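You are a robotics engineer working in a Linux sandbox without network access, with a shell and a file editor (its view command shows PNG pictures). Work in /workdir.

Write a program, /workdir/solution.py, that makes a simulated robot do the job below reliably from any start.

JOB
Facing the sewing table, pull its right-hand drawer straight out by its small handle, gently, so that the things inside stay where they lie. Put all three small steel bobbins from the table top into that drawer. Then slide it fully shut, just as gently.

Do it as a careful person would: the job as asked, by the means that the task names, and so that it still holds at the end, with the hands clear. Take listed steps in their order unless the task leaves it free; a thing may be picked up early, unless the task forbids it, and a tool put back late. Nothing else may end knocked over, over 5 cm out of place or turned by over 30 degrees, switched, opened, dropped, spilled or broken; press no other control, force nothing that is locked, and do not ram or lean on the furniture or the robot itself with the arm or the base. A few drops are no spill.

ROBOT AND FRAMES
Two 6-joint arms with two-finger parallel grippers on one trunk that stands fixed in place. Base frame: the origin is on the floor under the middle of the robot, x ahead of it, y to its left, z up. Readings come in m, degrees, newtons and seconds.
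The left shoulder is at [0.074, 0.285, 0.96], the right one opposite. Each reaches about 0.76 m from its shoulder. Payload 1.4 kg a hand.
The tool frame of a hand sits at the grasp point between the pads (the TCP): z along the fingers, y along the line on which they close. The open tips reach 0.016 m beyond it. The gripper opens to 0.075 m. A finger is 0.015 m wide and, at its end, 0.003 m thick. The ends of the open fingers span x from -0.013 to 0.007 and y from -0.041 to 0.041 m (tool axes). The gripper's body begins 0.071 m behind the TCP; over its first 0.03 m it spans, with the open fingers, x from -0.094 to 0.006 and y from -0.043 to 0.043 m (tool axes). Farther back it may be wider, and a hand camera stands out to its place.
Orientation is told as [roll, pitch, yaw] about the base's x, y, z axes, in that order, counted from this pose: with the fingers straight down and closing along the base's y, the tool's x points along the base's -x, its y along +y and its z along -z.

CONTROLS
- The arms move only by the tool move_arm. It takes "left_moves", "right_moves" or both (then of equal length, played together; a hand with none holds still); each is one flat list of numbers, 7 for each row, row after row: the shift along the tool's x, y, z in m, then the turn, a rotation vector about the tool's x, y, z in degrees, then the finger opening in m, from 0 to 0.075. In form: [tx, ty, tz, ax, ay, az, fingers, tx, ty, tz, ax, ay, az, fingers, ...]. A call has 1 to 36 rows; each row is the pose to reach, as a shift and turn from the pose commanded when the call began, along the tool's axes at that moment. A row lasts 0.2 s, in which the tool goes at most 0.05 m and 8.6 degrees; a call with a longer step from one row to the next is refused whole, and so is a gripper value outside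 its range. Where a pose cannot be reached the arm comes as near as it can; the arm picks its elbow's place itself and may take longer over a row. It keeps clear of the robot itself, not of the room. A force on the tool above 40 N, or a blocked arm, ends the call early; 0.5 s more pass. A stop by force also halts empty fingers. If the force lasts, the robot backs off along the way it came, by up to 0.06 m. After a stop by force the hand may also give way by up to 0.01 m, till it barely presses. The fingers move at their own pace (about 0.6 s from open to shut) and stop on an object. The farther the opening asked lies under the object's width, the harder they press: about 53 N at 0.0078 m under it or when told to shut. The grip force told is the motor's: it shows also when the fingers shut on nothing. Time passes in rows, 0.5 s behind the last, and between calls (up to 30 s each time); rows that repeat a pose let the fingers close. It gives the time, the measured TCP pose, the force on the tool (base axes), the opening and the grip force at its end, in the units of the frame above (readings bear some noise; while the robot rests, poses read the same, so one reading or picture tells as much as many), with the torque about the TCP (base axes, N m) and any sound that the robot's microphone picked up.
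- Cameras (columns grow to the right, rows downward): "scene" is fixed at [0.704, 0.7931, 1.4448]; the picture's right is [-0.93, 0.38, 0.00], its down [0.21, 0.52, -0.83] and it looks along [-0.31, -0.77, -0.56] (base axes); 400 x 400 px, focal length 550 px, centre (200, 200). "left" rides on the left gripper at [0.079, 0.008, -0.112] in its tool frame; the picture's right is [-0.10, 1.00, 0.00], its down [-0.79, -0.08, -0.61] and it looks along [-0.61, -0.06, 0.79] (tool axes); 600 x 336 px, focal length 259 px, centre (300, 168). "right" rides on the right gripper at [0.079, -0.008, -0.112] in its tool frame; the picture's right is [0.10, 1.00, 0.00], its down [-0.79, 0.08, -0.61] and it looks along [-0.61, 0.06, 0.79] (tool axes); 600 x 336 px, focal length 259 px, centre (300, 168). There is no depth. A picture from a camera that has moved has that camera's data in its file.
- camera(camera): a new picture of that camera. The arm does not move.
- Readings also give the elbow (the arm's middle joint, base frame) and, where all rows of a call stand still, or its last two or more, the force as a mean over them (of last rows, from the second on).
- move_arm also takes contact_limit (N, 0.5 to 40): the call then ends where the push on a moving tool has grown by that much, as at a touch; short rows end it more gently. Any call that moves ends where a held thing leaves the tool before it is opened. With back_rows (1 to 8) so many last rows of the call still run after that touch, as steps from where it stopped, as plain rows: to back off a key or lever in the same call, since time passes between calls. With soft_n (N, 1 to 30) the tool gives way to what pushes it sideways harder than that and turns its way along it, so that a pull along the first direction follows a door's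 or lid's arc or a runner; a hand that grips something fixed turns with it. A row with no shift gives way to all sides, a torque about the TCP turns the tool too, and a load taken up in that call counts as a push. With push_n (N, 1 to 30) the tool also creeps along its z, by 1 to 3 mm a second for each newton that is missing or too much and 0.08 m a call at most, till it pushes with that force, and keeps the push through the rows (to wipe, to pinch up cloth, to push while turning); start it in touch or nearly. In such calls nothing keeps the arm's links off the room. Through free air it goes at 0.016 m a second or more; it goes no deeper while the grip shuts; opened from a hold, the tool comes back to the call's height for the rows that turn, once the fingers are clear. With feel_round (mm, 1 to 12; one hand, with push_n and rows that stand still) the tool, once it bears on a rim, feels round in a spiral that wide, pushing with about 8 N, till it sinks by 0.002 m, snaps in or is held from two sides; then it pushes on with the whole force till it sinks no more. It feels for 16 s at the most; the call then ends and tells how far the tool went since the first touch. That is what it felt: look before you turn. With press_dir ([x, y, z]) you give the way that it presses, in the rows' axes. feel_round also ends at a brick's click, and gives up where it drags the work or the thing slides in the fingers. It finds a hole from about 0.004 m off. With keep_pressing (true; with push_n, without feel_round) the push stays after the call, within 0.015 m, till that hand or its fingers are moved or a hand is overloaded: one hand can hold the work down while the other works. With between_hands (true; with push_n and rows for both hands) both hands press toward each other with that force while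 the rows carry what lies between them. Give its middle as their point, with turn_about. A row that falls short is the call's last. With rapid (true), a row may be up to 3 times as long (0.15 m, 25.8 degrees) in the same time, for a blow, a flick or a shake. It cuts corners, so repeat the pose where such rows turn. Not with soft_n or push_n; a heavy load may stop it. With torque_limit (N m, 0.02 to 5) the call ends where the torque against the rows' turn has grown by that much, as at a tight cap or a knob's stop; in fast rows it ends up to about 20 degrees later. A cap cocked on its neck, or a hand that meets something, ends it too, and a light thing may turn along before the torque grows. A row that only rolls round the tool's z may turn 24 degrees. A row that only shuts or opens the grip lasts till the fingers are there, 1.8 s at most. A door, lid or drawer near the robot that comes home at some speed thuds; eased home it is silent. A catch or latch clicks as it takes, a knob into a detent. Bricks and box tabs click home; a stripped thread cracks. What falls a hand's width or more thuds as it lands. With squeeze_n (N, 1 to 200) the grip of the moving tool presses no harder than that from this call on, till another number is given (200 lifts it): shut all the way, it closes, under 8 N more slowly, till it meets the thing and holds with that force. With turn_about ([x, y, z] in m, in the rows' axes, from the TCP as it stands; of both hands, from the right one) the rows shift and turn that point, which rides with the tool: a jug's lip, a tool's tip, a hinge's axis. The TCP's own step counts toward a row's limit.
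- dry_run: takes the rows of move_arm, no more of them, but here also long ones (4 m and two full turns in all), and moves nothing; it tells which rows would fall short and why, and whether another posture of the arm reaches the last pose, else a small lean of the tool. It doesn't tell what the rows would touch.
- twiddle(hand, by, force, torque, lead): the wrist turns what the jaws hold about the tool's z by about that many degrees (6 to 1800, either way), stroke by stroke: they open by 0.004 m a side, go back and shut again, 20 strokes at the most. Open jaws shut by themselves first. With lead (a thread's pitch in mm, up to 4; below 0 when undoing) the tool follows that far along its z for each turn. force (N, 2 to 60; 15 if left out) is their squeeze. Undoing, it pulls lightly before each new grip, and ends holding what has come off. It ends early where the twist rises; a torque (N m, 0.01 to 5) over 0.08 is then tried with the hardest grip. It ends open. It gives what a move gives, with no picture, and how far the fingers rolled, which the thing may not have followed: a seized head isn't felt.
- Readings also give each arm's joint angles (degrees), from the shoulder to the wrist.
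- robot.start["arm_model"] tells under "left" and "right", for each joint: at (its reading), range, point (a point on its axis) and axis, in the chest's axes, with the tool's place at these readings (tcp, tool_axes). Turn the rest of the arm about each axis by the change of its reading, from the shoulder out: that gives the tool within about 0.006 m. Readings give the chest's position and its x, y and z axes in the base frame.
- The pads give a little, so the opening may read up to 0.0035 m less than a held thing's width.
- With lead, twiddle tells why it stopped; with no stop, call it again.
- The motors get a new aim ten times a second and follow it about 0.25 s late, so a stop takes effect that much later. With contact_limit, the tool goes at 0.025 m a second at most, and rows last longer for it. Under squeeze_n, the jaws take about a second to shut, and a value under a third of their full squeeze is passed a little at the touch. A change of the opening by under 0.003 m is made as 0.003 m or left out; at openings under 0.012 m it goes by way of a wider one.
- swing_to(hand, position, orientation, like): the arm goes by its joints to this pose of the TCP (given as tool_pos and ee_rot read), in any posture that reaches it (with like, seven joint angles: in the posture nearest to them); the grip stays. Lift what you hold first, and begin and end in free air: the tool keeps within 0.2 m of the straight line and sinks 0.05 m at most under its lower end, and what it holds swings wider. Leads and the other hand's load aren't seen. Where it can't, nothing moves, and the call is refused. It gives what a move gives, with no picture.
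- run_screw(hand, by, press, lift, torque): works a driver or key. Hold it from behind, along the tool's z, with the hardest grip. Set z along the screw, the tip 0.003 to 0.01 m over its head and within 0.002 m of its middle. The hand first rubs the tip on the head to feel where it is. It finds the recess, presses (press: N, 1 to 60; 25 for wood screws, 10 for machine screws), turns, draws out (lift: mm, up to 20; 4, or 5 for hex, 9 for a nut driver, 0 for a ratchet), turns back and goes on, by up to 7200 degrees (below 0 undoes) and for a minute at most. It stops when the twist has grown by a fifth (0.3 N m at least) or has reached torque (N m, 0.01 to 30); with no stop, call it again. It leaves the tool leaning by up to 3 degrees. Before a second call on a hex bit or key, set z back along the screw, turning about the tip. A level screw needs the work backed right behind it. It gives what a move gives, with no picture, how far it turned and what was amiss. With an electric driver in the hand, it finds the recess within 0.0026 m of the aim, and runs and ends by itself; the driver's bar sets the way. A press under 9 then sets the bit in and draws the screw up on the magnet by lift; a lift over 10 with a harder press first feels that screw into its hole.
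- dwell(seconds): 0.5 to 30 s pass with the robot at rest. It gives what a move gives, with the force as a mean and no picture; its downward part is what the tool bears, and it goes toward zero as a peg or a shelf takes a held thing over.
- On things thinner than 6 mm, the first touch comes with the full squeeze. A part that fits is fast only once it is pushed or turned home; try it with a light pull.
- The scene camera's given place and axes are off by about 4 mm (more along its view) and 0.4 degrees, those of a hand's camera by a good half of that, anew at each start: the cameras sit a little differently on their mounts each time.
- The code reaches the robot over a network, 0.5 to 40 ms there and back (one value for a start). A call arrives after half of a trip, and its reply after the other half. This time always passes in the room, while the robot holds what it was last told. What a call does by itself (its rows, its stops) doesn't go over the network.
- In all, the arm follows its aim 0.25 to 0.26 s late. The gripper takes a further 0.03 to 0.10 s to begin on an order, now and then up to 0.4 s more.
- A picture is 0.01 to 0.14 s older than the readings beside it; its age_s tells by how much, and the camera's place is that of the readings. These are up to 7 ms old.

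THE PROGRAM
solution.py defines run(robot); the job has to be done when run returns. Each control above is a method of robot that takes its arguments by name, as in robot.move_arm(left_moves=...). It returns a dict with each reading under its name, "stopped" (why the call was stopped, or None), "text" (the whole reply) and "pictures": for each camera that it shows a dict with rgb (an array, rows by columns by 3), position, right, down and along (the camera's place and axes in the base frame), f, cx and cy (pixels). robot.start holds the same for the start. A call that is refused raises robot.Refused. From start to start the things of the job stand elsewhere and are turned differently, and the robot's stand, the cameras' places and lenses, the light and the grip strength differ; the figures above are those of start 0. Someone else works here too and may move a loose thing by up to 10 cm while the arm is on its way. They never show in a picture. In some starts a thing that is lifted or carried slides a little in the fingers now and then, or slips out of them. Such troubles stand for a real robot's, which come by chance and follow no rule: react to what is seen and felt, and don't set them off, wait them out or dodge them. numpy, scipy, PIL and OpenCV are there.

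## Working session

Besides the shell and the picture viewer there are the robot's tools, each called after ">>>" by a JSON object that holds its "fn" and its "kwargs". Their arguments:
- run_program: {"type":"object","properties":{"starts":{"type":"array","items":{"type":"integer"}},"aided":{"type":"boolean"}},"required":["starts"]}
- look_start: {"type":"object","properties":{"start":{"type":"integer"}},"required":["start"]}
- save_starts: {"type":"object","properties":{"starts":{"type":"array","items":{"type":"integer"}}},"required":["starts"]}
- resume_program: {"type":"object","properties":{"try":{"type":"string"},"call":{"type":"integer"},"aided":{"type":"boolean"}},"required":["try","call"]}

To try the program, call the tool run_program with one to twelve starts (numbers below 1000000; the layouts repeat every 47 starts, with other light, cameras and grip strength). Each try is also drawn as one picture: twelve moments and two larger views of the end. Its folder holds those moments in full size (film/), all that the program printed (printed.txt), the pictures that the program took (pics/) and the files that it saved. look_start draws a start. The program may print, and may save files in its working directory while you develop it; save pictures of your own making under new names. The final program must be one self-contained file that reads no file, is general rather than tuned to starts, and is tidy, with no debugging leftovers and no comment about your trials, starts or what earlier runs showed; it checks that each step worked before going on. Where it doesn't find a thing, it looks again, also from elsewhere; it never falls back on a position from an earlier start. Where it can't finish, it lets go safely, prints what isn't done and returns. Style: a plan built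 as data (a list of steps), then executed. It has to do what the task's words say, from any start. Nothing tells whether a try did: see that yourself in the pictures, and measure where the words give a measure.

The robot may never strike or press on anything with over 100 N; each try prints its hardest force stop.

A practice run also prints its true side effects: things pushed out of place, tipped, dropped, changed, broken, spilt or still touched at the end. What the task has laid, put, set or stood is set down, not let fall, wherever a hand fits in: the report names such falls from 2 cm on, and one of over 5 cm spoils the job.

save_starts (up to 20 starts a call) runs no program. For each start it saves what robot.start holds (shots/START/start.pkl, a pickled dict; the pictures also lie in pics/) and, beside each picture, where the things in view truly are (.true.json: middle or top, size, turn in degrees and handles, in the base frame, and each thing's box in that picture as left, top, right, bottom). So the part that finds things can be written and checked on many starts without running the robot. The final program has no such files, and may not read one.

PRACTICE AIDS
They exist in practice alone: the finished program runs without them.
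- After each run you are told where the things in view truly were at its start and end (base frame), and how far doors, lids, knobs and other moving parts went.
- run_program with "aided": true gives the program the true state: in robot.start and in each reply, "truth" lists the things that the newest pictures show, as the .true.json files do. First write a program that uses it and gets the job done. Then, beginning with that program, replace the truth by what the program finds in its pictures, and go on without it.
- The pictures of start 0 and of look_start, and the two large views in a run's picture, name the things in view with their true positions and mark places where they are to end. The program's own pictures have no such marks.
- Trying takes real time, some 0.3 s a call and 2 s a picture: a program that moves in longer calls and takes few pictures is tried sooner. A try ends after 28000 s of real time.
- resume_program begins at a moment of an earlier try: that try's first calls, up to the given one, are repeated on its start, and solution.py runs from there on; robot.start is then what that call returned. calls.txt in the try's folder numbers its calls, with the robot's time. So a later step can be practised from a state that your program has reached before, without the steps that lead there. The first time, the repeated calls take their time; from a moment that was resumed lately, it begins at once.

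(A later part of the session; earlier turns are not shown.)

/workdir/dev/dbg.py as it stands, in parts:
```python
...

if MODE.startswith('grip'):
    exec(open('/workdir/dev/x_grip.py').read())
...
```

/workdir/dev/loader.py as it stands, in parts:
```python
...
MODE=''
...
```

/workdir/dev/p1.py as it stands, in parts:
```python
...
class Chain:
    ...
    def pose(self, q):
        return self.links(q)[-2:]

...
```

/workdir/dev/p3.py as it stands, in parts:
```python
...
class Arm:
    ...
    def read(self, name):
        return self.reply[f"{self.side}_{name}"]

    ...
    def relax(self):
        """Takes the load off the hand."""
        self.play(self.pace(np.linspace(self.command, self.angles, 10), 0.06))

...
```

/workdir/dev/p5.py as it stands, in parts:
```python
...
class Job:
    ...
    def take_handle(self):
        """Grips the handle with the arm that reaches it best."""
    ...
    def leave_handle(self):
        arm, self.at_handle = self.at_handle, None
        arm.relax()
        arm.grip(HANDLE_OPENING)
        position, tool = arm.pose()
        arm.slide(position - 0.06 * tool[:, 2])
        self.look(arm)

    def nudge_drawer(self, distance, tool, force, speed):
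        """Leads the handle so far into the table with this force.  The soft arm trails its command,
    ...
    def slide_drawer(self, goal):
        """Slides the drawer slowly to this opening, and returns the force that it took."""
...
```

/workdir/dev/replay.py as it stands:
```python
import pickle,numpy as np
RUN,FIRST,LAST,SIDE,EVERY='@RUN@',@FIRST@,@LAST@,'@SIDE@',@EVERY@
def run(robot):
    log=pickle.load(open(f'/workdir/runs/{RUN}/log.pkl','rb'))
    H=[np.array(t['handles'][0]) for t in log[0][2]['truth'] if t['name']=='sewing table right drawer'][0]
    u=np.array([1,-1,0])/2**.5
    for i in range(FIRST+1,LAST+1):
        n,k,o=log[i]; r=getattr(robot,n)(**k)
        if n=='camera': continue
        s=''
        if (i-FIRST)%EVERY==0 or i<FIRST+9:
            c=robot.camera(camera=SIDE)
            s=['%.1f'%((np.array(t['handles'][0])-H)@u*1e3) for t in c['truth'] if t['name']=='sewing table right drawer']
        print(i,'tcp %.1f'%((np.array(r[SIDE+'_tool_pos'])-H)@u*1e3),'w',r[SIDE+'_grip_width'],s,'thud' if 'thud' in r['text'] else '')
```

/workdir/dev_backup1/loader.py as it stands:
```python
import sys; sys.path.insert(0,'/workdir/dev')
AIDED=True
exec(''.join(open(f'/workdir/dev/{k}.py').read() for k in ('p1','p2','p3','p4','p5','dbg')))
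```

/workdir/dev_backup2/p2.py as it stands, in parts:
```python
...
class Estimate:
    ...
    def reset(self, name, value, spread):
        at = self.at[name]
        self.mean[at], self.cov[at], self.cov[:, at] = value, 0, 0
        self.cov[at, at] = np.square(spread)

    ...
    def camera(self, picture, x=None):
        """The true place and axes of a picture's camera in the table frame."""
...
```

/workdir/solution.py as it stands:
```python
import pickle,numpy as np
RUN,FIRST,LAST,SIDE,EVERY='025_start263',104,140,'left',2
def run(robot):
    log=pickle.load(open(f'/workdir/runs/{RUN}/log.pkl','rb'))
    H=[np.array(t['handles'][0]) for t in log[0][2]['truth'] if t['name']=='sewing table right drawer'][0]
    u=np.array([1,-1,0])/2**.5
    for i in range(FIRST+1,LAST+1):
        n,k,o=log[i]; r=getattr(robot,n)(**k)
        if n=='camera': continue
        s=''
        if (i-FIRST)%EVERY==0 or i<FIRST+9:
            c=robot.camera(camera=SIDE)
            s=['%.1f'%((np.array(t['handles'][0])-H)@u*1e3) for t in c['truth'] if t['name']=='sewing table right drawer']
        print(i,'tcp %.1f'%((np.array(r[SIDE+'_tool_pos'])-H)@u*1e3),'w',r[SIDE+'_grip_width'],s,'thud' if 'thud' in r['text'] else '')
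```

>>> {"fn": "resume_program", "kwargs": {"try": "025_start279", "call": 101, "aided": true}}

```text
start 279: the program ran to its end; ended at 304 s after 67 calls; force stops 0; side effects: sewing table drawer2 is still touched; picture: runs/026_start279/film.png
truly, at the start (base frame, m): sewing table right drawer middle [0.822, -0.175, 0.651], slid to 0.0 (shut 0.0, open 0.34); bobbin middle [0.698, -0.158, 0.757], turned -112.0 degrees; bobbin middle [0.658, -0.122, 0.757], turned 78.0 degrees; bobbin middle [0.536, -0.314, 0.757], turned -98.0 degrees; rough stone middle [0.399, -0.477, 0.865], turned 116.0 degrees; rough stone middle [0.345, -0.53, 0.863], turned 160.0 degrees; rough stone middle [0.442, -0.521, 0.864], turned -103.0 degrees; stone tray middle [0.368, -0.552, 0.862], turned -135.0 degrees; rough stone middle [0.388, -0.573, 0.864], turned 169.0 degrees; rough stone middle [0.335, -0.626, 0.863], turned -176.0 degrees; pin cushion middle [0.707, -0.396, 0.77]
truly, at the end (base frame, m): sewing table right drawer middle [0.822, -0.175, 0.651], slid to -0.0 (shut 0.0, open 0.34); green patch middle [0.814, -0.082, 0.751], its own corners [[0.818, 0.025, 0.751], [0.71, -0.076, 0.751], [0.809, -0.185, 0.751], [0.916, -0.084, 0.751]], 100% lying open; rough stone middle [0.399, -0.477, 0.865], turned 116.0 degrees; rough stone middle [0.345, -0.53, 0.863], turned 160.0 degrees; rough stone middle [0.442, -0.521, 0.864], turned -103.0 degrees; stone tray middle [0.368, -0.552, 0.862], turned -135.0 degrees; sewing machine power switch middle [0.852, -0.265, 0.844], slid to -0.0 (shut 0.0, open 0.012); rough stone middle [0.388, -0.573, 0.864], turned 169.0 degrees; striped patch middle [0.969, 0.074, 0.751], its own corners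 [[0.973, 0.181, 0.751], [0.866, 0.08, 0.751], [0.964, -0.03, 0.751], [1.071, 0.072, 0.751]], 100% lying open; rough stone middle [0.293, -0.583, 0.863], turned 64.0 degrees; pin cushion middle [0.707, -0.396, 0.77]; rough stone middle [0.335, -0.626, 0.863], turned -176.0 degrees; sewing machine stitch dial middle [0.865, -0.242, 0.96], turned to 0.0 degrees (shut 0.0, open 180.0); stone tumbler power switch middle [0.523, -0.643, 0.887], slid to -0.0 (shut 0.0, open 0.012); sewing machine middle [1.025, -0.184, 0.922], turned -135.0 degrees; stool middle [0.969, -0.092, 0.223], turned -135.0 degrees
truly, parts that move: sewing table right drawer slides from 0 (shut) to 340 (open) mm: 0 at the start, 0 to 293.9 on the way, -0 at the end; stone tumbler power switch slides from 0 (shut) to 12 (open) mm: -0 at the start, -0 to -0 on the way, -0 at the end; sewing machine power switch slides from 0 (shut) to 12 (open) mm: -0 at the start, -0 to -0 on the way, -0 at the end; sewing machine stitch dial turns from 0 (shut) to 180 (open) degrees: 0 at the start, 0 to 0 on the way, 0 at the end
102 tcp -285.5 w 0.0094 ['-294.2'] 
103 tcp -284.5 w 0.0094 ['-294.2'] 
104 tcp -279.6 w 0.0094 ['-289.9'] 
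105 tcp -272.0 w 0.0094 ['-281.4'] 
106 tcp -247.2 w 0.0094 ['-257.4'] 
107 tcp -185.1 w 0.0094 ['-195.2'] 
108 tcp -31.5 w 0.0094 ['-42.4'] 
109 tcp -12.8 w 0.0094 ['-24.0'] 
110 tcp -12.1 w 0.0094 ['-22.6'] 
111 tcp -11.9 w 0.0094  
112 tcp -11.5 w 0.0094  
113 tcp -11.0 w 0.0094 ['-22.6'] 
114 tcp -9.1 w 0.0094  
115 tcp -8.8 w 0.0094  
116 tcp -7.7 w 0.0094 ['-19.8'] 
117 tcp -5.5 w 0.0094  
118 tcp -4.2 w 0.0094  
119 tcp -3.4 w 0.0094 ['-15.6'] 
120 tcp -1.6 w 0.0094  
121 tcp -1.1 w 0.0094  
122 tcp 0.5 w 0.0094 ['-12.7'] 
123 tcp 1.0 w 0.0094  
124 tcp 1.2 w 0.0094  
125 tcp 2.3 w 0.0094 ['-11.3'] 
126 tcp 4.5 w 0.0094  
127 tcp 4.7 w 0.0094  
128 tcp 6.8 w 0.0092 ['-7.1'] 
129 tcp 7.5 w 0.0094  
130 tcp 7.6 w 0.0092  
131 tcp 8.6 w 0.0092 ['-5.7'] 
132 tcp 8.6 w 0.0092  
133 tcp 11.1 w 0.0092  
134 tcp 11.3 w 0.0092 ['-2.8'] 
135 tcp 11.3 w 0.0092  
136 tcp 12.2 w 0.0092  
137 tcp 13.0 w 0.0092 ['-1.4'] 
138 tcp 13.6 w 0.0092  
139 tcp 14.3 w 0.0092  
140 tcp 14.5 w 0.0092 ['-1.4'] 
141 tcp 14.7 w 0.0092  
142 tcp 15.3 w 0.0092  
143 tcp 15.8 w 0.0092 ['0.0'] 
144 tcp 15.9 w 0.0092  
145 tcp 16.2 w 0.0092  
146 tcp 15.6 w 0.0092 ['0.0'] 
147 tcp 12.7 w 0.036
```

```bash
cd /workdir; cat dev/loader.py; sed -e 's/@RUN@/025_start263/;s/@FIRST@/104/;s/@LAST@/140/;s/@SIDE@/left/;s/@EVERY@/2/' dev/replay.py > solution.py
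```

```text
import sys; sys.path.insert(0,'/workdir/dev')
MODE=''
exec(''.join(open(f'/workdir/dev/{k}.py').read() for k in ('p1','p2','p3','p4','p5','dbg')))
```

>>> {"fn": "resume_program", "kwargs": {"try": "025_start263", "call": 104, "aided": true}}

```text
start 263: the program ran to its end; ended at 304 s after 58 calls; force stops 1, the hardest at 40 N; side effects: sewing table drawer2 is still touched; picture: runs/027_start263/film.png
truly, at the start (base frame, m): sewing table right drawer middle [0.752, -0.246, 0.651], slid to 0.0 (shut 0.0, open 0.34); bobbin middle [0.579, -0.223, 0.757], turned 39.0 degrees; bobbin middle [0.511, -0.245, 0.757], turned 64.0 degrees; bobbin middle [0.454, -0.363, 0.757], turned -138.0 degrees; rough stone middle [0.371, -0.592, 0.864], turned -103.0 degrees; stone tray middle [0.297, -0.622, 0.862], turned -135.0 degrees; rough stone middle [0.222, -0.654, 0.863], turned 64.0 degrees; pin cushion middle [0.636, -0.467, 0.77]
truly, at the end (base frame, m): sewing table right drawer middle [0.752, -0.246, 0.651], slid to -0.0 (shut 0.0, open 0.34); green patch middle [0.743, -0.153, 0.751], its own corners [[0.747, -0.045, 0.751], [0.639, -0.146, 0.751], [0.738, -0.256, 0.751], [0.845, -0.154, 0.751]], 100% lying open; rough stone middle [0.328, -0.547, 0.865], turned 116.0 degrees; striped patch middle [0.898, 0.003, 0.751], its own corners [[0.902, 0.11, 0.751], [0.795, 0.009, 0.751], [0.894, -0.1, 0.751], [1.001, 0.001, 0.751]], 100% lying open; sewing machine power switch middle [0.781, -0.336, 0.844], slid to -0.0 (shut 0.0, open 0.012); rough stone middle [0.371, -0.592, 0.864], turned -103.0 degrees; rough stone middle [0.275, -0.601, 0.863], turned 160.0 degrees; pin cushion middle [0.636, -0.467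, 0.77]; stone tray middle [0.297, -0.622, 0.862], turned -135.0 degrees; sewing machine stitch dial middle [0.794, -0.313, 0.96], turned to 0.0 degrees (shut 0.0, open 180.0); stool middle [0.898, -0.163, 0.223], turned -135.0 degrees; rough stone middle [0.222, -0.654, 0.863], turned 64.0 degrees; sewing machine middle [0.955, -0.255, 0.922], turned -135.0 degrees
truly, parts that move: sewing table right drawer slides from 0 (shut) to 340 (open) mm: 0 at the start, 0 to 292.3 on the way, -0 at the end; sewing machine power switch slides from 0 (shut) to 12 (open) mm: -0 at the start, -0 to -0 on the way, -0 at the end; stone tumbler power switch slides from 0 (shut) to 12 (open) mm: -0 at the start, -0 to -0 on the way, -0 at the end; sewing machine stitch dial turns from 0 (shut) to 180 (open) degrees: 0 at the start, 0 to 0 on the way, 0 at the end
105 tcp -280.0 w 0.0084 ['-291.3'] 
106 tcp -279.4 w 0.0084 ['-291.3'] 
107 tcp -277.5 w 0.0084 ['-289.9'] 
108 tcp -273.4 w 0.0084 ['-286.4'] 
109 tcp -266.0 w 0.0084 ['-278.6'] 
110 tcp -242.2 w 0.0084 ['-255.3'] 
111 tcp -181.1 w 0.0084 ['-195.2'] 
112 tcp -26.0 w 0.0084 ['-41.0'] 
113 tcp -5.7 w 0.0084  
114 tcp -4.5 w 0.0084 ['-19.8'] 
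115 tcp -4.3 w 0.0084  
116 tcp -1.9 w 0.0084 ['-17.7'] 
117 tcp -0.8 w 0.0084  
118 tcp -0.0 w 0.0084 ['-16.3'] 
119 tcp 1.1 w 0.0084  
120 tcp 2.3 w 0.0084 ['-14.8'] 
121 tcp 4.0 w 0.0084  
122 tcp 5.2 w 0.008 ['-13.4'] 
123 tcp 6.2 w 0.008  
124 tcp 7.4 w 0.008 ['-11.3'] 
125 tcp 9.6 w 0.008  
126 tcp 11.2 w 0.008 ['-8.5'] 
127 tcp 11.5 w 0.008  
128 tcp 12.8 w 0.008 ['-7.8'] 
129 tcp 14.4 w 0.008  
130 tcp 14.9 w 0.008 ['-5.7'] 
131 tcp 16.1 w 0.008  
132 tcp 17.2 w 0.008 ['-4.2'] 
133 tcp 18.3 w 0.008  
134 tcp 18.4 w 0.008 ['-2.8'] 
135 tcp 20.0 w 0.008  
136 tcp 21.4 w 0.008 ['0.0'] 
137 tcp 22.1 w 0.008  
138 tcp 20.8 w 0.008 ['0.0'] 
139 tcp 20.6 w 0.008  
140 tcp 12.2 w 0.036 ['0.0']
```

```bash
cd /workdir; cp dev/loader.py solution.py; for r in 019_start107 025_start266 025_start276; do echo $r; awk '/grip 0 /{n=NR} {a[NR]=$0} END{for(i=n;i<=NR-6;i++)print a[i]}' runs/$r/trace.txt | grep -v ^note| cut -c1-150; done
```

```text
019_start107

#9 found True [712.5 -61.8 -44.6]
#10 slide right [-36.1 -67.9 705.2] err [-0.2 -2.7 -1.3] F [-3.  -6.1  6. ] w 74.9 
#11  table right (39, 31) dr -0.6 place [712.6 -61.  -44.7]
#12 slide right [-17.2 -45.7 677.4] err [-0.8 -1.1 -1.6] F [-2.4 -4.2  4.5] w 36.0 
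#13  table right (57, 12) dr -0.5 place [712.8 -60.9 -44.7]
#14 slide right [  1.3 -23.5 669.7] err [-1.1 -0.1 -2.1] F [-2.2 -6.8  4.4] w 36.0 
#15 grip 200 0.0099 51.9 [  2.2 -23.6 669.9] dip 15
#17 bear [-5. -0. -0.] f [-0. -0. -0.] at [ -2.  -22.  670.1] F [ 5.1  8.2 -6.6] rot [ 0.2 -0.2  0.4]
#18 bear [-12.5  -0.   -0. ] f [-0.7 -0.  -0. ] at [ -3.2 -22.3 671. ] F [ 11.7  16.8 -10.8] rot [0.2 0.3 0.7]
#19 bear [-10.  -0.  -0.] f [-4.9 -0.  -0. ] at [ -5.8 -21.8 670.5] F [11.2  7.4 -7. ] rot [0.1 0.6 1. ]
#20 bear [-10.  -0.  -0.] f [-7.6 -0.  -0. ] at [-10.2 -21.3 671.4] F [12.   8.4 -5.6] rot [0.1 0.6 0.4]
#21 bear [-10.  -0.  -0.] f [-9.6 -0.  -0. ] at [-16.7 -21.5 670.9] F [12.6 10.1 -7.8] rot [-0.1  0.5  0.3]
#22 bear [-25.  -0.  -0.] f [-10.8  -0.   -0. ] at [-39.3 -21.9 671.3] F [13.6 11.7 -8.5] rot [-0.2  0.1 -0.6]
#23 bear [-62.5  -0.   -0. ] f [-11.6  -0.   -0. ] at [-102.   -22.2  672. ] F [12.3 11.2 -6.3] rot [-0.1 -0.1 -0.2]
#24 bear [-147.3   -0.    -0. ] f [-11.6  -0.   -0. ] at [-248.5  -24.2  671.8] F [13.3 -1.8  2.4] rot [-0.4 -0.3 -0.6]
#26 spread 0.036 0.0356 [-246.1  -24.2  672.2]
#27 slide right [-284.2  -67.8  687.8] err [ 0.3 -0.3 -1.5] F [-0.3  4.5 -4.2] w 35.6 
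#28  table right (32, 33) dr 243.5 place [713.2 -60.7 -44.7]
#29 slide right [  53.1 -297.2  928.5] err [-1.8  0.3 -0.8] F [ 0.2  0.6 -0.9] w 74.9 
#30  table right (58, 35) dr 243.2 place [714.  -60.6 -44.7]
#30  top [ 109. -204.] [ 156. -158.] [114. -92.] in cu [ 278. -238.]
#30   true [117.4 -90.5 757. ] [ 111.  -204.4  757. ] [ 159.1 -157.7  757. ]
#31 spread 0.042 0.0419 [  52.7 -300.8  928.2]
#32 slide right [  96.6 -216.4  827.4] err [-0.8 -0.7 -3.8] F [-6.9 -6.7  0.3] w 41.9 
#33  table right (61, 25) dr 243.3 place [715.7 -59.8 -44.6]
#33  bobbin 0.53 [ 109. -204.] [ 108.  -204.4]
#33   true [117.4 -90.5 757. ] [ 111.  -204.4  757. ] [ 159.1 -157.7  757. ]
#34 slide right [ 101.8 -210.6  790.4] err [-1.8 -0.1 -3.4] F [-7.7 -7.4  0.1] w 41.9 
#35  table right (38, 4) dr 243.2 place [715.8 -59.8 -44.6]
#35  bobbin 0.58 [ 108.  -204.4] [ 107.4 -204.4]
#35   true [117.4 -90.5 757. ] [ 111.  -204.4  757. ] [ 159.1 -157.7  757. ]
#36 slide right [ 104.9 -207.   769. ] err [ 1.3 -0.4  0.1] F [-4.1 -4.4  0.5] w 41.9 
#37 grip 6 0.0304 7.0 [ 108.1 -206.4  768.3] dip 62
#38 grip 25 0.0297 23.9 [ 107.7 -205.7  768.3] dip 62
#39 slide right [ 107.7 -205.7  794.3] err [ 0.6 -0.9 -0.8] F [ 0.8  2.  -2.7] w 29.7 
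#40 slide right [  40.  -160.7  794.3] err [-0.2 -0.2  0.1] F [ 0.2 -0.4 -1.4] w 29.7 
#41 slide right [ -74.3 -160.7  683.3] err [-4.6 -0.8 -2.6] F [0.7 0.4 1.5] w 29.7 
#42 slide right [ -74.3 -160.7  658.3] err [-1.4 -0.5 -1.5] F [-2.3 -3.7  2.5] w 29.7 
#43 spread 0.0417 0.0419 [ -73.2 -159.6  657.4]
#44 slide right [ -74.3 -160.7  708.3] err [-2.1 -0.8 -2.8] F [ 2.3  2.8 -2.8] w 41.9 
#45 slide right [ -74.3 -160.7  788.3] err [ 1.4 -0.5 -1.7] F [ 0.9  0.8 -3.5] w 41.9 
#46 slide right [ -98.5 -207.6  807.7] err [-0.6 -0.5 -2.5] F [-2.4 -5.2  0.1] w 74.9 
#47  table right (45, 13) dr 238.6 place [715.2 -60.  -44.6]
#47  top [ 162. -154.] [114. -92.] in [ -73.6 -153.5] cu [ 278. -236.]
#47   true [117.4 -90.5 757. ] [ -73.5 -158.4  645. ] [ 159.1 -157.7  757. ]
#48 spread 0.042 0.0419 [ -99.2 -206.8  808.5]
#49 slide right [ 142.8 -173.2  823.4] err [ 0.3 -0.4 -2.7] F [4.1 4.1 0.7] w 41.9 
#50  table right (42, 5) dr 238.7 place [715.2 -59.9 -44.6]
#50  bobbin 0.53 [ 162. -154.] [ 158.6 -155.9]
#50   true [117.4 -90.5 757. ] [ -73.5 -158.4  645. ] [ 159.1 -157.7  757. ]
#51 slide right [ 149.6 -164.8  788.3] err [-1.3 -2.9 -3.6] F [-5.3 -5.1  1.1] w 41.9 
#52  table right (6, 38) dr 238.8 place [715.1 -59.7 -44.6]
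#52  bobbin 0.79 [ 158.6 -155.9] [ 157.8 -156.6]
#52   true [117.4 -90.5 757. ] [ -73.5 -158.4  645. ] [ 159.1 -157.7  757. ]
#53 slide right [ 154.8 -159.6  767.9] err [ 0.2  2.1 -0.1] F [-1.  -2.1  1.2] w 41.9 
#54 slide right [ 154.8 -159.6  767.9] err [ 1.7 -0.8 -0.8] F [ 5.1  5.3 -2.1] w 41.9 
#55 grip 6 0.0304 8.7 [ 155.5 -160.9  768.1] dip 45
#56 grip 25 0.03 24.8 [ 155.5 -160.9  768.1] dip 45
#57 slide right [ 155.5 -160.9  794.1] err [-0.5 -0.6 -1.3] F [ 0.4  0.9 -3.4] w 30.0 
#58 slide right [  40.  -120.   794.1] err [-0.1  1.9  6.2] F [10.4 12.9 -1.4] w 30.0 
#59 slide right [-70.5 -62.5 685.6] err [-3.7  1.2  3.3] F [0.2 0.2 1.6] w 30.0 
#60 slide right [-70.5 -62.5 660.6] err [-1.7 -2.5 -1.6] F [-2.4 -5.9  3.2] w 30.0 
#61 spread 0.041999999999999996 0.0419 [-70.8 -64.6 658.6]
#62 slide right [-70.5 -62.5 710.6] err [-1.5 -2.3 -0. ] F [ 1.5  3.3 -3.2] w 41.9 
#63 slide right [-70.5 -62.5 790.6] err [2.4 2.1 6. ] F [ 2.9  5.4 -1.4] w 41.9 
#64 slide right [-106.8 -130.8  799.1] err [-2.  -2.5  2.8] F [-1.9 -7.3 -0.8] w 74.9 
#65  table right (28, 17) dr 237.8 place [714.6 -60.  -44.6]
#65  top [114. -92.] in [-69.8 -60.5] [ -72.8 -153.5] cu [ 280. -236.]
#65   true [117.4 -90.5 757. ] [ -73.5 -158.4  645. ] [-70.  -65.8 645. ]
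#66 spread 0.042 0.0419 [-107.2 -133.9  804.1]
#67 slide right [  96.5 -114.8  822.4] err [-2.9 -1.  -2.5] F [-1.1 -1.  -0.2] w 41.9 
#68  table right (32, 3) dr 237.6 place [714.7 -60.1 -44.6]
#68  bobbin 0.91 [114. -92.] [115.6 -92.9]
#68   true [117.4 -90.5 757. ] [ -73.5 -158.4  645. ] [-70.  -65.8 645. ]
#69 slide right [ 107.5 -103.4  787.7] err [3.9 1.2 5.4] F [-5.6 -5.8  1.2] w 41.9 
#70  table right (20, 4) dr 237.6 place [714.6 -60.  -44.6]
#70  bobbin 0.83 [115.6 -92.9] [115.2 -91.3]
#70   true [117.4 -90.5 757. ] [ -73.5 -158.4  645. ] [-70.  -65.8 645. ]
#71 slide right [112.6 -94.7 767.6] err [-2.3  4.2  3.3] F [ -9.2 -12.2   2.2] w 41.9 
#72 slide right [112.6 -94.7 767.6] err [1.5 2.5 4.6] F [ 3.9  5.1 -2.2] w 41.9 
#73 slide right [112.6 -94.7 767.6] err [ 1.4 -1.1  0.7] F [ 7.2  9.2 -3.5] w 41.9 
#74 grip 6 0.0218 4.5 [113.7 -95.6 768.4] dip 42
#75 grip 25 0.0215 24.3 [114.4 -96.6 767.7] dip 42
#76 slide right [114.4 -96.6 793.7] err [-2.1 -0.8 -1.3] F [-0.9 -1.3 -1.3] w 21.5 
#77 slide right [  40.  -120.   793.7] err [-2.3 -3.1 -3.8] F [ 4.7  5.3 -1.2] w 21.5 
#78 slide right [-108.8 -119.4  687.9] err [-3.  -0.7 -0.6] F [-4.2 -7.8  2.8] w 21.5 
#79 slide right [-108.8 -119.4  662.9] err [1.6 1.6 3.3] F [-2.3 -3.   1.7] w 21.5 
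#80 spread 0.0335 0.0337 [-107.4 -118.2  663.8]
#81 slide right [-108.8 -119.4  712.9] err [-2.1 -1.1 -0.8] F [ 3.2  6.6 -2.6] w 33.7 
#82 slide right [-108.8 -119.4  792.9] err [ 0.8 -2.4 -2.1] F [ 0.7  0.7 -1.5] w 33.7 
#83 slide right [-121.6 -168.6  816.5] err [-3.9 -2.8 -1. ] F [ 1.1  2.8 -1.7] w 74.9 
#84  table right (25, 8) dr 237.3 place [714.6 -59.9 -44.7]
#84  top in [-69.3 -59.5] [ -72.3 -152.5] [-104.3 -115.5] cu [ 280. -236.]
#84   true [-105.4 -120.9  645. ] [ -73.5 -158.4  645. ] [-70.  -65.8 645. ]
#85 slide right [-273.7  -67.9  705.2] err [-4.8 -0.5 -0.1] F [ 0.5 -4.   3.6] w 74.9 
#86  table right (59, 9) dr 237.4 place [714.5 -60.  -44.7]
#87 slide right [-255.3  -45.7  677.4] err [-1.8 -0.8  0.8] F [ 1.3 -7.1  6.4] w 36.3 
#88  table right (54, 13) dr 237.4 place [714.5 -60.  -44.7]
#89 slide right [-236.6  -23.5  669.7] err [ 0.3 -1.8 -0.3] F [-0.7 -5.9  5.1] w 36.3 
#90 grip 200 0.0099 52.2 [-235.5  -24.4  672. ] dip 15
#92 bear [5. 0. 0.] f [0. 0. 0.] at [-234.8  -24.9  671.9] F [-1.5  6.2 -5.3] rot [0.1 0.2 0.3]
#93 bear [10.  0.  0.] f [0.7 0.  0. ] at [-233.6  -24.7  671.9] F [-4.1  4.3 -4. ] rot [0.4 0.6 1.1]
#94 bear [10.  0.  0.] f [2.7 0.  0. ] at [-232.3  -24.8  672. ] F [-5.6  1.2 -1.6] rot [0.3 0.6 0.9]
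#95 bear [10.  0.  0.] f [4.6 0.  0. ] at [-231.6  -25.2  671.3] F [-8.2  5.6 -6. ] rot [0.2 0.6 1. ]
#96 bear [10.  0.  0.] f [6.6 0.  0. ] at [-230.5  -25.3  670.8] F [-9.3 -4.1  0.9] rot [0.2 0.6 0.9]
#97 bear [10.  0.  0.] f [8.6 0.  0. ] at [-230.6  -24.7  672.1] F [-10.6  -2.1  -0.9] rot [0.4 0.6 0.9]
#98 bear [10.  0.  0.] f [10.8  0.   0. ] at [-228.6  -25.2  671.1] F [-11.9  -7.8   2.7] rot [0.3 0.5 0.8]
#99 bear [10.  0.  0.] f [12.6  0.   0. ] at [-220.2  -25.3  671. ] F [-12.3  -7.4   2.8] rot [0.3 0.5 0.7]
#100 bear [25.  0.  0.] f [13.  0.  0.] at [-196.3  -25.7  670.5] F [-12.2  -6.    0.7] rot [0.3 0.4 0.4]
#101 bear [62.5  0.   0. ] f [13.2  0.   0. ] at [-132.6  -25.7  670.4] F [-12.4 -14.2   8.3] rot [0.1 0.5 0.1]
#102 bear [121.6   0.    0. ] f [12.9  0.   0. ] at [-11.  -25.4 669.4] F [-15.5 -18.6  11.3] rot [0.4 0.5 0.8]
#103 bear [0. 0. 0.] f [14.9  0.   0. ] at [ -7.4 -26.3 668.6] F [-12.7 -10.    8.1] rot [ 0.   0.1 -0. ]
#104 bear [0. 0. 0.] f [15.6  0.   0. ] at [ -4.  -25.7 668.7] F [-14.5 -14.1  11. ] rot [0.1 0.2 0.6]
#105 bear [0. 0. 0.] f [16.3  0.   0. ] at [  0.4 -26.  669.4] F [-12.2  -5.2   4.8] rot [0.2 0.1 0.5]
#106 bear [0. 0. 0.] f [16.7  0.   0. ] at [  4.7 -25.8 669.5] F [-12.2  -8.3   6.4] rot [0.1 0.2 0.6]
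#107 bear [0. 0. 0.] f [17.1  0.   0. ] at [  8.8 -26.1 668.5] F [-14.4 -12.1   8.8] rot [0.  0.2 0.6]
#108 bear [0. 0. 0.] f [17.5  0.   0. ] at [ 11.6 -26.1 668.9] F [-14.8 -10.9   8. ] rot [0.1 0.1 0.4] heard: thud
#109 bear [0. 0. 0.] f [18.4  0.   0. ] at [ 12.2 -26.3 668.4] F [-17.  -15.    9.6] rot [0.  0.1 0.1]
#110 bear [0. 0. 0.] f [20.1  0.   0. ] at [ 12.2 -25.6 669.3] F [-17.4 -11.4   8. ] rot [ 0.2 -0.2  0.6]
#111 bear [0. 0. 0.] f [22.2  0.   0. ] at [ 12.6 -26.2 668.1] F [-20.1 -14.1   9.6] rot [-0.1  0.1  0.1]
#113 spread 0.036 0.0356 [  8.8 -22.5 671.7]
025_start266
#95 grip 0 0.0097 50.1 [-288.5   -3.   670.5] dip 30
#97 bear [5. 0. 0.] f [0. 0. 0.] at [-288.    -2.6  670.8] F [-3.6  3.7 -3.9] rot [ 0.1 -0.2  0.2]
#98 bear [10.  0.  0.] f [0.9 0.  0. ] at [-286.9   -2.6  670.8] F [-5.8  1.7 -2.4] rot [0.2 0.2 0.8]
#99 bear [10.  0.  0.] f [3.1 0.  0. ] at [-286.2   -3.   670.4] F [-4.5 -5.   0. ] rot [0.2 0.4 1. ]
#100 bear [10.  0.  0.] f [5.5 0.  0. ] at [-284.8   -3.2  670.4] F [-7.6 -2.4 -0.3] rot [0.2 0.6 0.8]
#101 bear [10.  0.  0.] f [7.6 0.  0. ] at [-284.    -3.   670.5] F [-9.9 -4.1  0.5] rot [0.2 0.6 0.9]
#102 bear [10.  0.  0.] f [9.9 0.  0. ] at [-283.    -3.3  670.2] F [-12.3  -6.4   1.6] rot [0.2 0.6 0.8]
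#103 bear [10.  0.  0.] f [12.2  0.   0. ] at [-282.    -3.7  670. ] F [-15.3  -5.7   1.5] rot [0.1 0.6 0.8]
#104 bear [10.  0.  0.] f [14.5  0.   0. ] at [-275.6   -3.8  670.1] F [-15.1  -5.    1.9] rot [0.1 0.5 0.5]
#105 bear [25.  0.  0.] f [15.4  0.   0. ] at [-248.9   -4.5  669.4] F [-15.   -4.8   2.5] rot [-0.1 -0.3 -0.1]
#106 bear [62.5  0.   0. ] f [15.  0.  0.] at [-185.    -5.2  669.2] F [-14.9  -2.8   3. ] rot [-0.  -0.6 -0.4]
#107 bear [156.2   0.    0. ] f [14.6  0.   0. ] at [-28.2  -6.7 667.9] F [-15.5 -11.4   9.8] rot [-0.2  0.1 -0. ]
#108 bear [16.1  0.   0. ] f [14.3  0.   0. ] at [-12.6  -6.7 667.7] F [-16.  -12.3   9.5] rot [-0.2  0.2  0.2]
#109 bear [0. 0. 0.] f [16.5  0.   0. ] at [ -9.1  -6.8 668.1] F [-15.   -9.9  10.6] rot [ 0.1  0.  -0.1]
#110 bear [0. 0. 0.] f [17.1  0.   0. ] at [ -6.2  -7.2 667.3] F [-14.6  -9.2  11.6] rot [-0.   0.2  0.2]
#111 bear [0. 0. 0.] f [18.  0.  0.] at [ -0.4  -6.5 668.2] F [-15.7  -8.4   9.7] rot [0.4 0.1 0.2]
#112 bear [0. 0. 0.] f [17.7  0.   0. ] at [  4.1  -6.5 667.9] F [-15.6 -10.6  10. ] rot [0.2 0.2 0.3]
#113 bear [0. 0. 0.] f [18.  0.  0.] at [  8.7  -7.  667.6] F [-16.3 -11.5  10. ] rot [0.1 0.2 0.2] heard: thud
#114 bear [0. 0. 0.] f [18.1  0.   0. ] at [  9.4  -6.7 667.2] F [-19.8 -12.   14.2] rot [0.  0.1 0.1]
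#115 bear [0. 0. 0.] f [19.8  0.   0. ] at [ 10.2  -7.  667.1] F [-20.8 -11.6  12.9] rot [-0.  0.  0.]
#116 bear [0. 0. 0.] f [21.5  0.   0. ] at [ 10.2  -7.  667.1] F [-22.7 -13.   13.6] rot [0. 0. 0.]
#118 grip 0.036 0.0355 0.0 [  8.   -6.5 667.7] dip 31
025_start276
#92 grip 0 0.0097 50.4 [-286.8  -21.5  672.3] dip 29
#94 bear [5. 0. 0.] f [0. 0. 0.] at [-285.7  -20.6  673.9] F [-2.2  2.  -3.8] rot [ 0.5 -0.3  0.3]
#95 bear [10.  0.  0.] f [0.9 0.  0. ] at [-284.7  -20.8  673.6] F [-5.9  2.8 -3.2] rot [0.3 0.1 0.8]
#96 bear [10.  0.  0.] f [2.9 0.  0. ] at [-283.5  -21.2  673.2] F [-5.5 -4.9  0.5] rot [0.3 0.4 1.1]
#97 bear [10.  0.  0.] f [4.9 0.  0. ] at [-282.3  -22.2  672.6] F [-8.1 -1.9 -1.2] rot [-0.1  0.4  0.9]
#98 bear [10.  0.  0.] f [6.8 0.  0. ] at [-281.6  -21.8  673.3] F [-10.7  -2.2   0.3] rot [0.2 0.5 1. ]
#99 bear [10.  0.  0.] f [8.9 0.  0. ] at [-280.8  -22.3  672.8] F [-11.3  -5.3   0.3] rot [0.1 0.6 1.1]
#100 bear [10.  0.  0.] f [11.  0.  0.] at [-278.3  -23.3  672.2] F [-14.2  -1.5  -1. ] rot [-0.   0.4  0.9]
#101 bear [10.  0.  0.] f [12.7  0.   0. ] at [-269.9  -22.9  672.8] F [-12.4  -4.9   1.3] rot [-0.   0.2  0.5]
#102 bear [25.  0.  0.] f [13.1  0.   0. ] at [-243.3  -22.6  672.5] F [-13.6  -0.5  -1.1] rot [-0.1 -0.4 -0.3]
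#103 bear [62.5  0.   0. ] f [12.7  0.   0. ] at [-179.4  -22.7  671.8] F [-13.3  -1.4   1.3] rot [ 0.1 -0.6 -0.1]
#104 bear [156.2   0.    0. ] f [12.3  0.   0. ] at [-24.3 -22.4 670.9] F [-14.2 -12.2  10.5] rot [-0.2  0.   0.2]
#105 bear [13.3  0.   0. ] f [12.7  0.   0. ] at [-10.6 -23.2 670.6] F [-13.2 -12.3  10.6] rot [-0.3  0.   0.2]
#106 bear [0. 0. 0.] f [14.5  0.   0. ] at [ -7.7 -22.9 670.8] F [-12.8  -5.4   7.7] rot [0.2 0.2 0.3]
#107 bear [0. 0. 0.] f [15.5  0.   0. ] at [ -3.4 -22.6 671.2] F [-14.5  -9.6   8.9] rot [0.2 0.1 0.1]
#108 bear [0. 0. 0.] f [16.  0.  0.] at [  2.7 -22.5 670.7] F [-14.9 -12.7  12. ] rot [0.3 0.4 0.3]
#109 bear [0. 0. 0.] f [15.7  0.   0. ] at [  8.1 -22.8 670.8] F [-14.  -10.3   9.3] rot [ 0.1 -0.   0.1]
#110 bear [0. 0. 0.] f [15.8  0.   0. ] at [ 10.2 -23.2 670. ] F [-15.7 -13.3  11.5] rot [-0.1  0.2  0.2] heard: thud
#111 bear [0. 0. 0.] f [17.  0.  0.] at [ 11.1 -23.1 670.2] F [-18.  -14.5  12.8] rot [-0.1  0.1 -0. ]
#113 grip 0.036 0.0364 0.1 [  7.6 -20.5 671.1] dip 30
```

```bash
cd /workdir; for r in runs/0{19,22,25}_*; do awk -v r=$r '/grip 0 /{n=NR} {a[NR]=$0} END{c=0;for(i=n;i<=NR;i++){if(a[i]~/bear \[0. 0. 0.\]/){c++; l=a[i]; if(c==1)f=a[i-1]}}; split(a[n-1],s," "); sub(/.* f /,"",f); sub(/ F .*/,"",f); sub(/.* f /,"",l); sub(/ F .*/,"",l); d=a[n]; sub(/.*dip/,"dip",d); print substr(r,6),s[3],d,c,"|",f,"|",l}' $r/trace.txt; done | tr -s ' '
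```

```text
019_start107 9 | [12.9 0. 0. ] at [-11. -25.4 669.4] | [22.2 0. 0. ] at [ 12.6 -26.2 668.1]
019_start108 8 | [4. 0. 0.] at [-11.6 -4.5 673.4] | [7.9 0. 0. ] at [ -3.3 -5.2 674.1]
019_start110 13 | [12. 0. 0.] at [-13.2 3.1 670.5] | [19.9 0. 0. ] at [ 5.1 4. 670.4]
019_start111 6 | [8.4 0. 0. ] at [-10.9 -21.9 669.4] | [14.6 0. 0. ] at [ 6. -21.8 668.8]
019_start114 13 | [8. 0. 0.] at [-11.9 0.2 671.7] | [13.4 0. 0. ] at [ 3.4 1.6 671.4]
019_start120 7 | [13.8 0. 0. ] at [-13.3 -3.7 669.5] | [19.5 0. 0. ] at [ 7.9 -3.9 668.8]
019_start123 18 | [14.8 0. 0. ] at [-11.9 5.7 673.8] | [24.6 0. 0. ] at [ 8.5 7.5 673.8]
019_start142 16 | [12.2 0. 0. ] at [-12.2 -4.3 672.6] | [19.7 0. 0. ] at [ 7.4 -4.6 673.3]
022_start104 22 | [7.8 0. 0. ] at [-12.6 12.3 676.1] | [14.8 0. 0. ] at [ 3.7 5.5 674.1]
022_start117 14 | [13.6 0. 0. ] at [-13.5 -0.5 671.4] | [23. 0. 0.] at [ 6.7 0.4 671.2]
022_start119 10 | [13.7 0. 0. ] at [-13.7 -4.4 672.7] | [18.5 0. 0. ] at [ 6.1 -5.3 672.9]
022_start124 10 | [8.6 0. 0. ] at [-13.6 0.3 672. ] | [13.2 0. 0. ] at [ 6.5 1.3 671.8]
022_start155 13 | [11.1 0. 0. ] at [-11.3 -5.6 676.7] | [16.9 0. 0. ] at [ 3.1 -4.9 677.7]
022_start181 11 | [4. 0. 0.] at [-11. -1.1 673.2] | [6.1 0. 0. ] at [ 0.8 -2.9 677. ]
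022_start222 12 | [11.9 0. 0. ] at [-14.8 -0.9 673.1] | [19.5 0. 0. ] at [ 6. -0.5 673.7]
025_start235 left dip 35 23 | [10.6 0. 0. ] at [-11.3 -18.8 674.6] | [20.6 0. 0. ] at [ 11.1 -14.9 672.6]
025_start237 left dip 15 13 | [10.2 0. 0. ] at [-14.8 0.8 670.8] | [14.3 0. 0. ] at [ 7.8 0.4 669.8]
025_start239 left dip 35 17 | [15.2 0. 0. ] at [-11.4 -12.4 671.4] | [21.4 0. 0. ] at [ 7.4 -7.1 669.5]
025_start240 left dip 15 9 | [8.7 0. 0. ] at [-12.6 0.3 671.7] | [15.1 0. 0. ] at [ 0.7 -0.5 671.7]
025_start246 right dip 25 8 | [13.1 0. 0. ] at [ -8.2 -23.6 666.9] | [22.1 0. 0. ] at [ 13.2 -23.8 665.9]
025_start250 right dip 30 5 | [10.3 0. 0. ] at [ -9.7 -3.6 666.9] | [13.8 0. 0. ] at [ 6.8 -3.7 667.2]
025_start263 left dip 40 17 | #149 grip 0 0.0088 55.5 [ -0.5 -0.5 670.6] dip 40 | [31.9 0. 0. ] at [ 1.7 -3.5 667.9]
025_start266 right dip 30 8 | [14.3 0. 0. ] at [-12.6 -6.7 667.7] | [21.5 0. 0. ] at [ 10.2 -7. 667.1]
025_start276 right dip 29 6 | [12.7 0. 0. ] at [-10.6 -23.2 670.6] | [17. 0. 0.] at [ 11.1 -23.1 670.2]
025_start279 left dip 35 36 | [11.4 0. 0. ] at [-11.6 -15.8 676.6] | [26.7 0. 0. ] at [ 19.5 -15. 677.7]
```

```bash
cd /workdir; cat > dev/x_shut.py <<'E'
def make_plan(job):
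    def cycles():
        job.take_handle(); arm=job.at_handle; tool=job.hold[1]
        u0=arm.pose()[0][0]
        f=job.slide_drawer(0.05)
        for rep in range(2):
          for step,speed in ((0.04,0.002),(0.04,0.004),(0.04,0.008),(0.04,0.016),(0.04,0.03),(0.002,0.003),(0.005,0.003),(0.001,0.003)):
            job.estimate.reset('drawer',[u0-arm.pose()[0][0]],[0.002])
            arm.relax()
            job.slide_drawer(0.05); arm.relax()
            f=job.slide_drawer(0.008)
            us=[];heard=0;g=f; i0=len(_R.log)
            total=0.0
            while g<f+5 and len(us)<40:
                st=step if step<0.01 else 0.022
                s,a=job.nudge_drawer(st,tool,g,speed); g+=a; us.append((arm.pose()[0][0]-u0)*1e3)
            heard=[i-i0 for i in range(i0,len(_R.log)) if 'thud' in _R.log[i][2]['text']]
            print('cyc',arm.side,step,speed,'f %.1f'%f,'THUD' if heard else '-',heard,np.array(us))
        job.leave_handle()
    n=[0]
    def once(): n[0]+=1; return n[0]>1
    return [Step("find the sewing table", job.find_table, lambda: job.table_found, 3, True),Step('x',cycles,once,1,False)]
E
python3 - <<'E'
s=open('/workdir/dev/dbg.py').read()
if 'x_shut' not in s:
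    s=s.replace("if MODE.startswith('grip'):","if MODE=='shut':\n    exec(open('/workdir/dev/x_shut.py').read())\nif MODE.startswith('grip'):")
    open('/workdir/dev/dbg.py','w').write(s)
E
sed "s/MODE=''/MODE='shut'/" dev/loader.py > solution.py
```

```text
(no output)
```

>>> {"fn": "run_program", "kwargs": {"starts": [266,279], "aided": true}}

```text
start 266: the program ran to its end; ended at 99 s after 38 calls; force stops 1, the hardest at 40 N; side effects: none; picture: runs/028_start266/film.png
truly, at the start (base frame, m): sewing table right drawer middle [0.787, -0.281, 0.651], slid to 0.0 (shut 0.0, open 0.34); bobbin middle [0.735, -0.315, 0.757], turned -42.0 degrees; bobbin middle [0.613, -0.412, 0.757], turned -63.0 degrees; bobbin middle [0.55, -0.447, 0.757], turned 178.0 degrees; rough stone middle [0.364, -0.583, 0.865], turned 116.0 degrees; rough stone middle [0.406, -0.627, 0.864], turned -103.0 degrees; stone tray middle [0.332, -0.658, 0.862], turned -135.0 degrees; rough stone middle [0.353, -0.679, 0.864], turned 169.0 degrees; pin cushion middle [0.672, -0.502, 0.77]; rough stone middle [0.3, -0.732, 0.863], turned -176.0 degrees; stone tumbler power switch middle [0.488, -0.75, 0.887], slid to -0.0 (shut 0.0, open 0.012); sewing machine power switch middle [0.817, -0.371, 0.844], slid to -0.0 (shut 0.0, open 0.012); sewing machine stitch dial middle [0.829, -0.348, 0.96], turned to 0.0 degrees (shut 0.0, open 180.0)
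truly, at the end (base frame, m): sewing table right drawer middle [0.787, -0.281, 0.651], slid to -0.0 (shut 0.0, open 0.34); bobbin middle [0.735, -0.315, 0.757], turned -42.0 degrees; bobbin middle [0.613, -0.412, 0.757], turned -63.0 degrees; bobbin middle [0.55, -0.447, 0.757], turned 178.0 degrees; green patch middle [0.778, -0.188, 0.751], its own corners [[0.782, -0.081, 0.751], [0.675, -0.182, 0.751], [0.773, -0.291, 0.751], [0.881, -0.19, 0.751]], 100% lying open; sewing machine power switch middle [0.817, -0.371, 0.844], slid to -0.0 (shut 0.0, open 0.012); striped patch middle [0.934, -0.032, 0.751], its own corners [[0.938, 0.075, 0.751], [0.83, -0.026, 0.751], [0.929, -0.136, 0.751], [1.036, -0.034, 0.751]], 100% lying open; pin cushion middle [0.672, -0.502, 0.77]; sewing machine stitch dial middle [0.829, -0.348, 0.96], turned to 0.0 degrees (shut 0.0, open 180.0)
truly, parts that move: sewing table right drawer slides from 0 (shut) to 340 (open) mm: 0 at the start, 0 to 43.9 on the way, -0 at the end; stone tumbler power switch slides from 0 (shut) to 12 (open) mm: -0 at the start, -0 to -0 on the way, -0 at the end; sewing machine power switch slides from 0 (shut) to 12 (open) mm: -0 at the start, -0 to -0 on the way, -0 at the end; sewing machine stitch dial turns from 0 (shut) to 180 (open) degrees: 0 at the start, 0 to 0 on the way, 0 at the end; sewing machine hand wheel turns from 0 (shut) to 360 (open) degrees: -0 at the start, -0 to -0 on the way, -0 at the end
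While trying to x: the right arm was stopped (stopped in row 17 (right hand): the force on the tool passed its limit at 40 N (the readings are from after the stop); the commanded pose is now the measured one).
All steps are done.

start 279: the program ran to its end; ended at 79 s after 31 calls; force stops 1, the hardest at 40 N; side effects: none; picture: runs/028_start279/film.png
truly, at the start (base frame, m): sewing table right drawer middle [0.822, -0.175, 0.651], slid to 0.0 (shut 0.0, open 0.34); bobbin middle [0.698, -0.158, 0.757], turned -112.0 degrees; bobbin middle [0.658, -0.122, 0.757], turned 78.0 degrees; bobbin middle [0.536, -0.314, 0.757], turned -98.0 degrees; rough stone middle [0.399, -0.477, 0.865], turned 116.0 degrees; rough stone middle [0.345, -0.53, 0.863], turned 160.0 degrees; rough stone middle [0.442, -0.521, 0.864], turned -103.0 degrees; stone tray middle [0.368, -0.552, 0.862], turned -135.0 degrees; rough stone middle [0.388, -0.573, 0.864], turned 169.0 degrees; rough stone middle [0.335, -0.626, 0.863], turned -176.0 degrees; pin cushion middle [0.707, -0.396, 0.77]
truly, at the end (base frame, m): sewing table right drawer middle [0.822, -0.175, 0.651], slid to 0.0 (shut 0.0, open 0.34); bobbin middle [0.698, -0.158, 0.757], turned -112.0 degrees; bobbin middle [0.658, -0.122, 0.757], turned 78.0 degrees; bobbin middle [0.536, -0.314, 0.757], turned -98.0 degrees; green patch middle [0.814, -0.082, 0.751], its own corners [[0.818, 0.025, 0.751], [0.71, -0.076, 0.751], [0.809, -0.185, 0.751], [0.916, -0.084, 0.751]], 100% lying open; rough stone middle [0.399, -0.477, 0.865], turned 116.0 degrees; rough stone middle [0.345, -0.53, 0.863], turned 160.0 degrees; rough stone middle [0.442, -0.521, 0.864], turned -103.0 degrees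; stone tray middle [0.368, -0.552, 0.862], turned -135.0 degrees; rough stone middle [0.388, -0.573, 0.864], turned 169.0 degrees; rough stone middle [0.293, -0.583, 0.863], turned 64.0 degrees; sewing machine power switch middle [0.852, -0.265, 0.844], slid to -0.0 (shut 0.0, open 0.012); striped patch middle [0.969, 0.074, 0.751], its own corners [[0.973, 0.181, 0.751], [0.866, 0.08, 0.751], [0.964, -0.03, 0.751], [1.071, 0.072, 0.751]], 100% lying open; rough stone middle [0.335, -0.626, 0.863], turned -176.0 degrees; pin cushion middle [0.707, -0.396, 0.77]; sewing machine stitch dial middle [0.865, -0.242, 0.96], turned to 0.0 degrees (shut 0.0, open 180.0)
truly, parts that move: sewing table right drawer slides from 0 (shut) to 340 (open) mm: 0 at the start, 0 to 48.5 on the way, 0 at the end; stone tumbler power switch slides from 0 (shut) to 12 (open) mm: -0 at the start, -0 to -0 on the way, -0 at the end; sewing machine power switch slides from 0 (shut) to 12 (open) mm: -0 at the start, -0 to -0 on the way, -0 at the end; sewing machine stitch dial turns from 0 (shut) to 180 (open) degrees: 0 at the start, 0 to 0 on the way, 0 at the end
While trying to x: the left arm was stopped (stopped in row 26 (left hand): the force on the tool passed its limit at 40 N (the readings are from after the stop); the commanded pose is now the measured one).
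All steps are done.
```

```bash
cd /workdir; cat solution.py; for r in 266 279; do grep -E "bear|grip 0 |While" runs/028_start$r/trace.txt | tail -14 | cut -c1-150; done
```

```text
import sys; sys.path.insert(0,'/workdir/dev')
MODE='shut'
exec(''.join(open(f'/workdir/dev/{k}.py').read() for k in ('p1','p2','p3','p4','p5','dbg')))
#18 bear [-12.5  -0.   -0. ] f [-0.9 -0.  -0. ] at [ -3.4  -0.4 671.4] F [ 9.5  8.2 -7.2] rot [0.5 0.1 0.4]
#19 bear [-10.  -0.  -0.] f [-5.4 -0.  -0. ] at [ -4.4  -0.  671.4] F [12.3  9.4 -8.9] rot [ 0.6 -0.   0.6]
#20 bear [-10.  -0.  -0.] f [-9. -0. -0.] at [ -5.4   0.2 671.1] F [ 15.4   9.1 -10.9] rot [0.6 0.1 0.6]
#21 bear [-10.  -0.  -0.] f [-12.4  -0.   -0. ] at [-11.9   0.9 671. ] F [15.2  9.  -9.5] rot [ 0.4 -0.1  0.5]
#22 bear [-25.  -0.  -0.] f [-13.7  -0.   -0. ] at [-34.5   1.  671.8] F [ 16.2  11.5 -10.2] rot [-0.1 -0.6  0.1]
#23 bear [-16.  -0.  -0.] f [-14.6  -0.   -0. ] at [-50.7   0.5 671.2] F [16.3  9.8 -9.6] rot [-0.2 -0.5  0.1]
#26 bear [5. 0. 0.] f [0. 0. 0.] at [-42.9  -3.1 670.2] F [-3.9 -5.8  6.2] rot [-0.3 -0.5 -0.4]
#27 bear [12.5  0.   0. ] f [0.6 0.  0. ] at [-42.3  -3.3 669.3] F [-7.5 -7.3  5.9] rot [-0.4 -0.5 -0.3]
#28 bear [10.  0.  0.] f [5. 0. 0.] at [-41.3  -3.6 669.4] F [-11.8  -9.2   8.6] rot [-0.6 -0.5 -0.4]
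#29 bear [10.  0.  0.] f [8.3 0.  0. ] at [-40.3  -3.7 669.7] F [-13.9 -14.4  11.1] rot [-0.6 -0.5 -0.5]
#30 bear [10.  0.  0.] f [11.6  0.   0. ] at [-35.6  -4.4 669.5] F [-15.4  -7.9   6.9] rot [-0.7 -0.3 -0.3]
#31 bear [10.  0.  0.] f [13.6  0.   0. ] at [-28.6  -4.9 669.2] F [-15.6 -11.    9.7] rot [-0.4 -0.1 -0. ]
#32 bear [25.  0.  0.] f [14.7  0.   0. ] at [ -2.4  -4.8 669.8] F [-16.1 -12.4  10.5] rot [-0.  -0.2 -0.1]
While trying to x: the right arm was stopped (stopped in row 17 (right hand): the force on the tool passed its limit at 40 N (the readings are from af
#15 grip 0 0.0108 54.8 [  7.8 -23.2 681. ] dip 33
#17 bear [-5. -0. -0.] f [-0. -0. -0.] at [  7.1 -20.4 681.6] F [ 14.7   3.3 -10.6] rot [-0.4 -2.5  1.5]
#18 bear [-10.  -0.  -0.] f [-5. -0. -0.] at [ -0.3 -20.1 679.2] F [ 16.4   1.9 -13. ] rot [-0.2 -1.3  1.5]
#19 bear [-25.  -0.  -0.] f [-8.9 -0.  -0. ] at [-24.3 -19.  676.5] F [ 19.2   3.2 -12.9] rot [-0.3 -0.4  1.3]
#20 bear [-20.2  -0.   -0. ] f [-10.2  -0.   -0. ] at [-42.3 -19.4 675.7] F [ 18.2   1.6 -11.7] rot [-0.5 -0.5  1.2]
#23 bear [5. 0. 0.] f [0. 0. 0.] at [-40.4 -22.7 674.4] F [-13.6  -4.1   8.6] rot [-1.7  0.4  0.6]
#24 bear [10.  0.  0.] f [4.9 0.  0. ] at [-34.6 -22.8 674.7] F [-22.5  -5.9  13.6] rot [-2.   0.6  0.2]
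#25 bear [25.  0.  0.] f [9.8 0.  0. ] at [-10.7 -22.3 676.3] F [-25.7  -6.2  14.9] rot [-1.5 -0.1  0.2]
#26 bear [11.6  0.   0. ] f [11.4  0.   0. ] at [  1.1 -23.7 679.6] F [-19.8  -1.7  11.1] rot [-1.2 -0.9 -0. ]
While trying to x: the left arm was stopped (stopped in row 26 (left hand): the force on the tool passed its limit at 40 N (the readings are from afte
```

```bash
cd /workdir; cat > dev/x_shut.py <<'E'
def make_plan(job):
    def true_open(arm):
        H=[np.array(t['handles'][0]) for t in job.robot.start['truth'] if t['name']=='sewing table right drawer'][0]
        c=job.robot.camera(camera=arm.side)
        return -[(np.array(t['handles'][0])-H)@np.array([1,-1,0])/2**.5 for t in c['truth'] if t['name']=='sewing table right drawer'][0]
    def cycles():
        job.take_handle(); arm=job.at_handle; tool=job.hold[1]
        for rep in range(2):
          for step,speed in ((0.04,0.002),(0.04,0.004),(0.04,0.008),(0.04,0.016),(0.04,0.03),(0.002,0.003),(0.005,0.003),(0.001,0.003)):
            job.estimate.reset('drawer',[0],[0.002])
            arm.relax()
            job.slide_drawer(0.06); arm.relax()
            f=job.slide_drawer(0.022)
            d=true_open(arm); u0=arm.pose()[0][0]
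            us=[];g=f; i0=len(_R.log)
            left=d+0.003
            while left>1e-4:
                st=min(step,left); left-=st
                s,a=job.nudge_drawer(st,tool,g,speed); g+=a; us.append((arm.pose()[0][0]-u0-d)*1e3)
            heard=[i-i0 for i in range(i0,len(_R.log)) if 'thud' in _R.log[i][2]['text']]
            print('cyc',arm.side,step,speed,'f %.1f %.1f'%(f,g),'d %.1f -> %.1f'%(d*1e3,true_open(arm)*1e3),'THUD' if heard else '-',heard,np.array(us)[-9:])
        job.leave_handle()
    n=[0]
    def once(): n[0]+=1; return n[0]>1
    return [Step("find the sewing table", job.find_table, lambda: job.table_found, 3, True),Step('x',cycles,once,1,False)]
E
```

```text
(no output)
```

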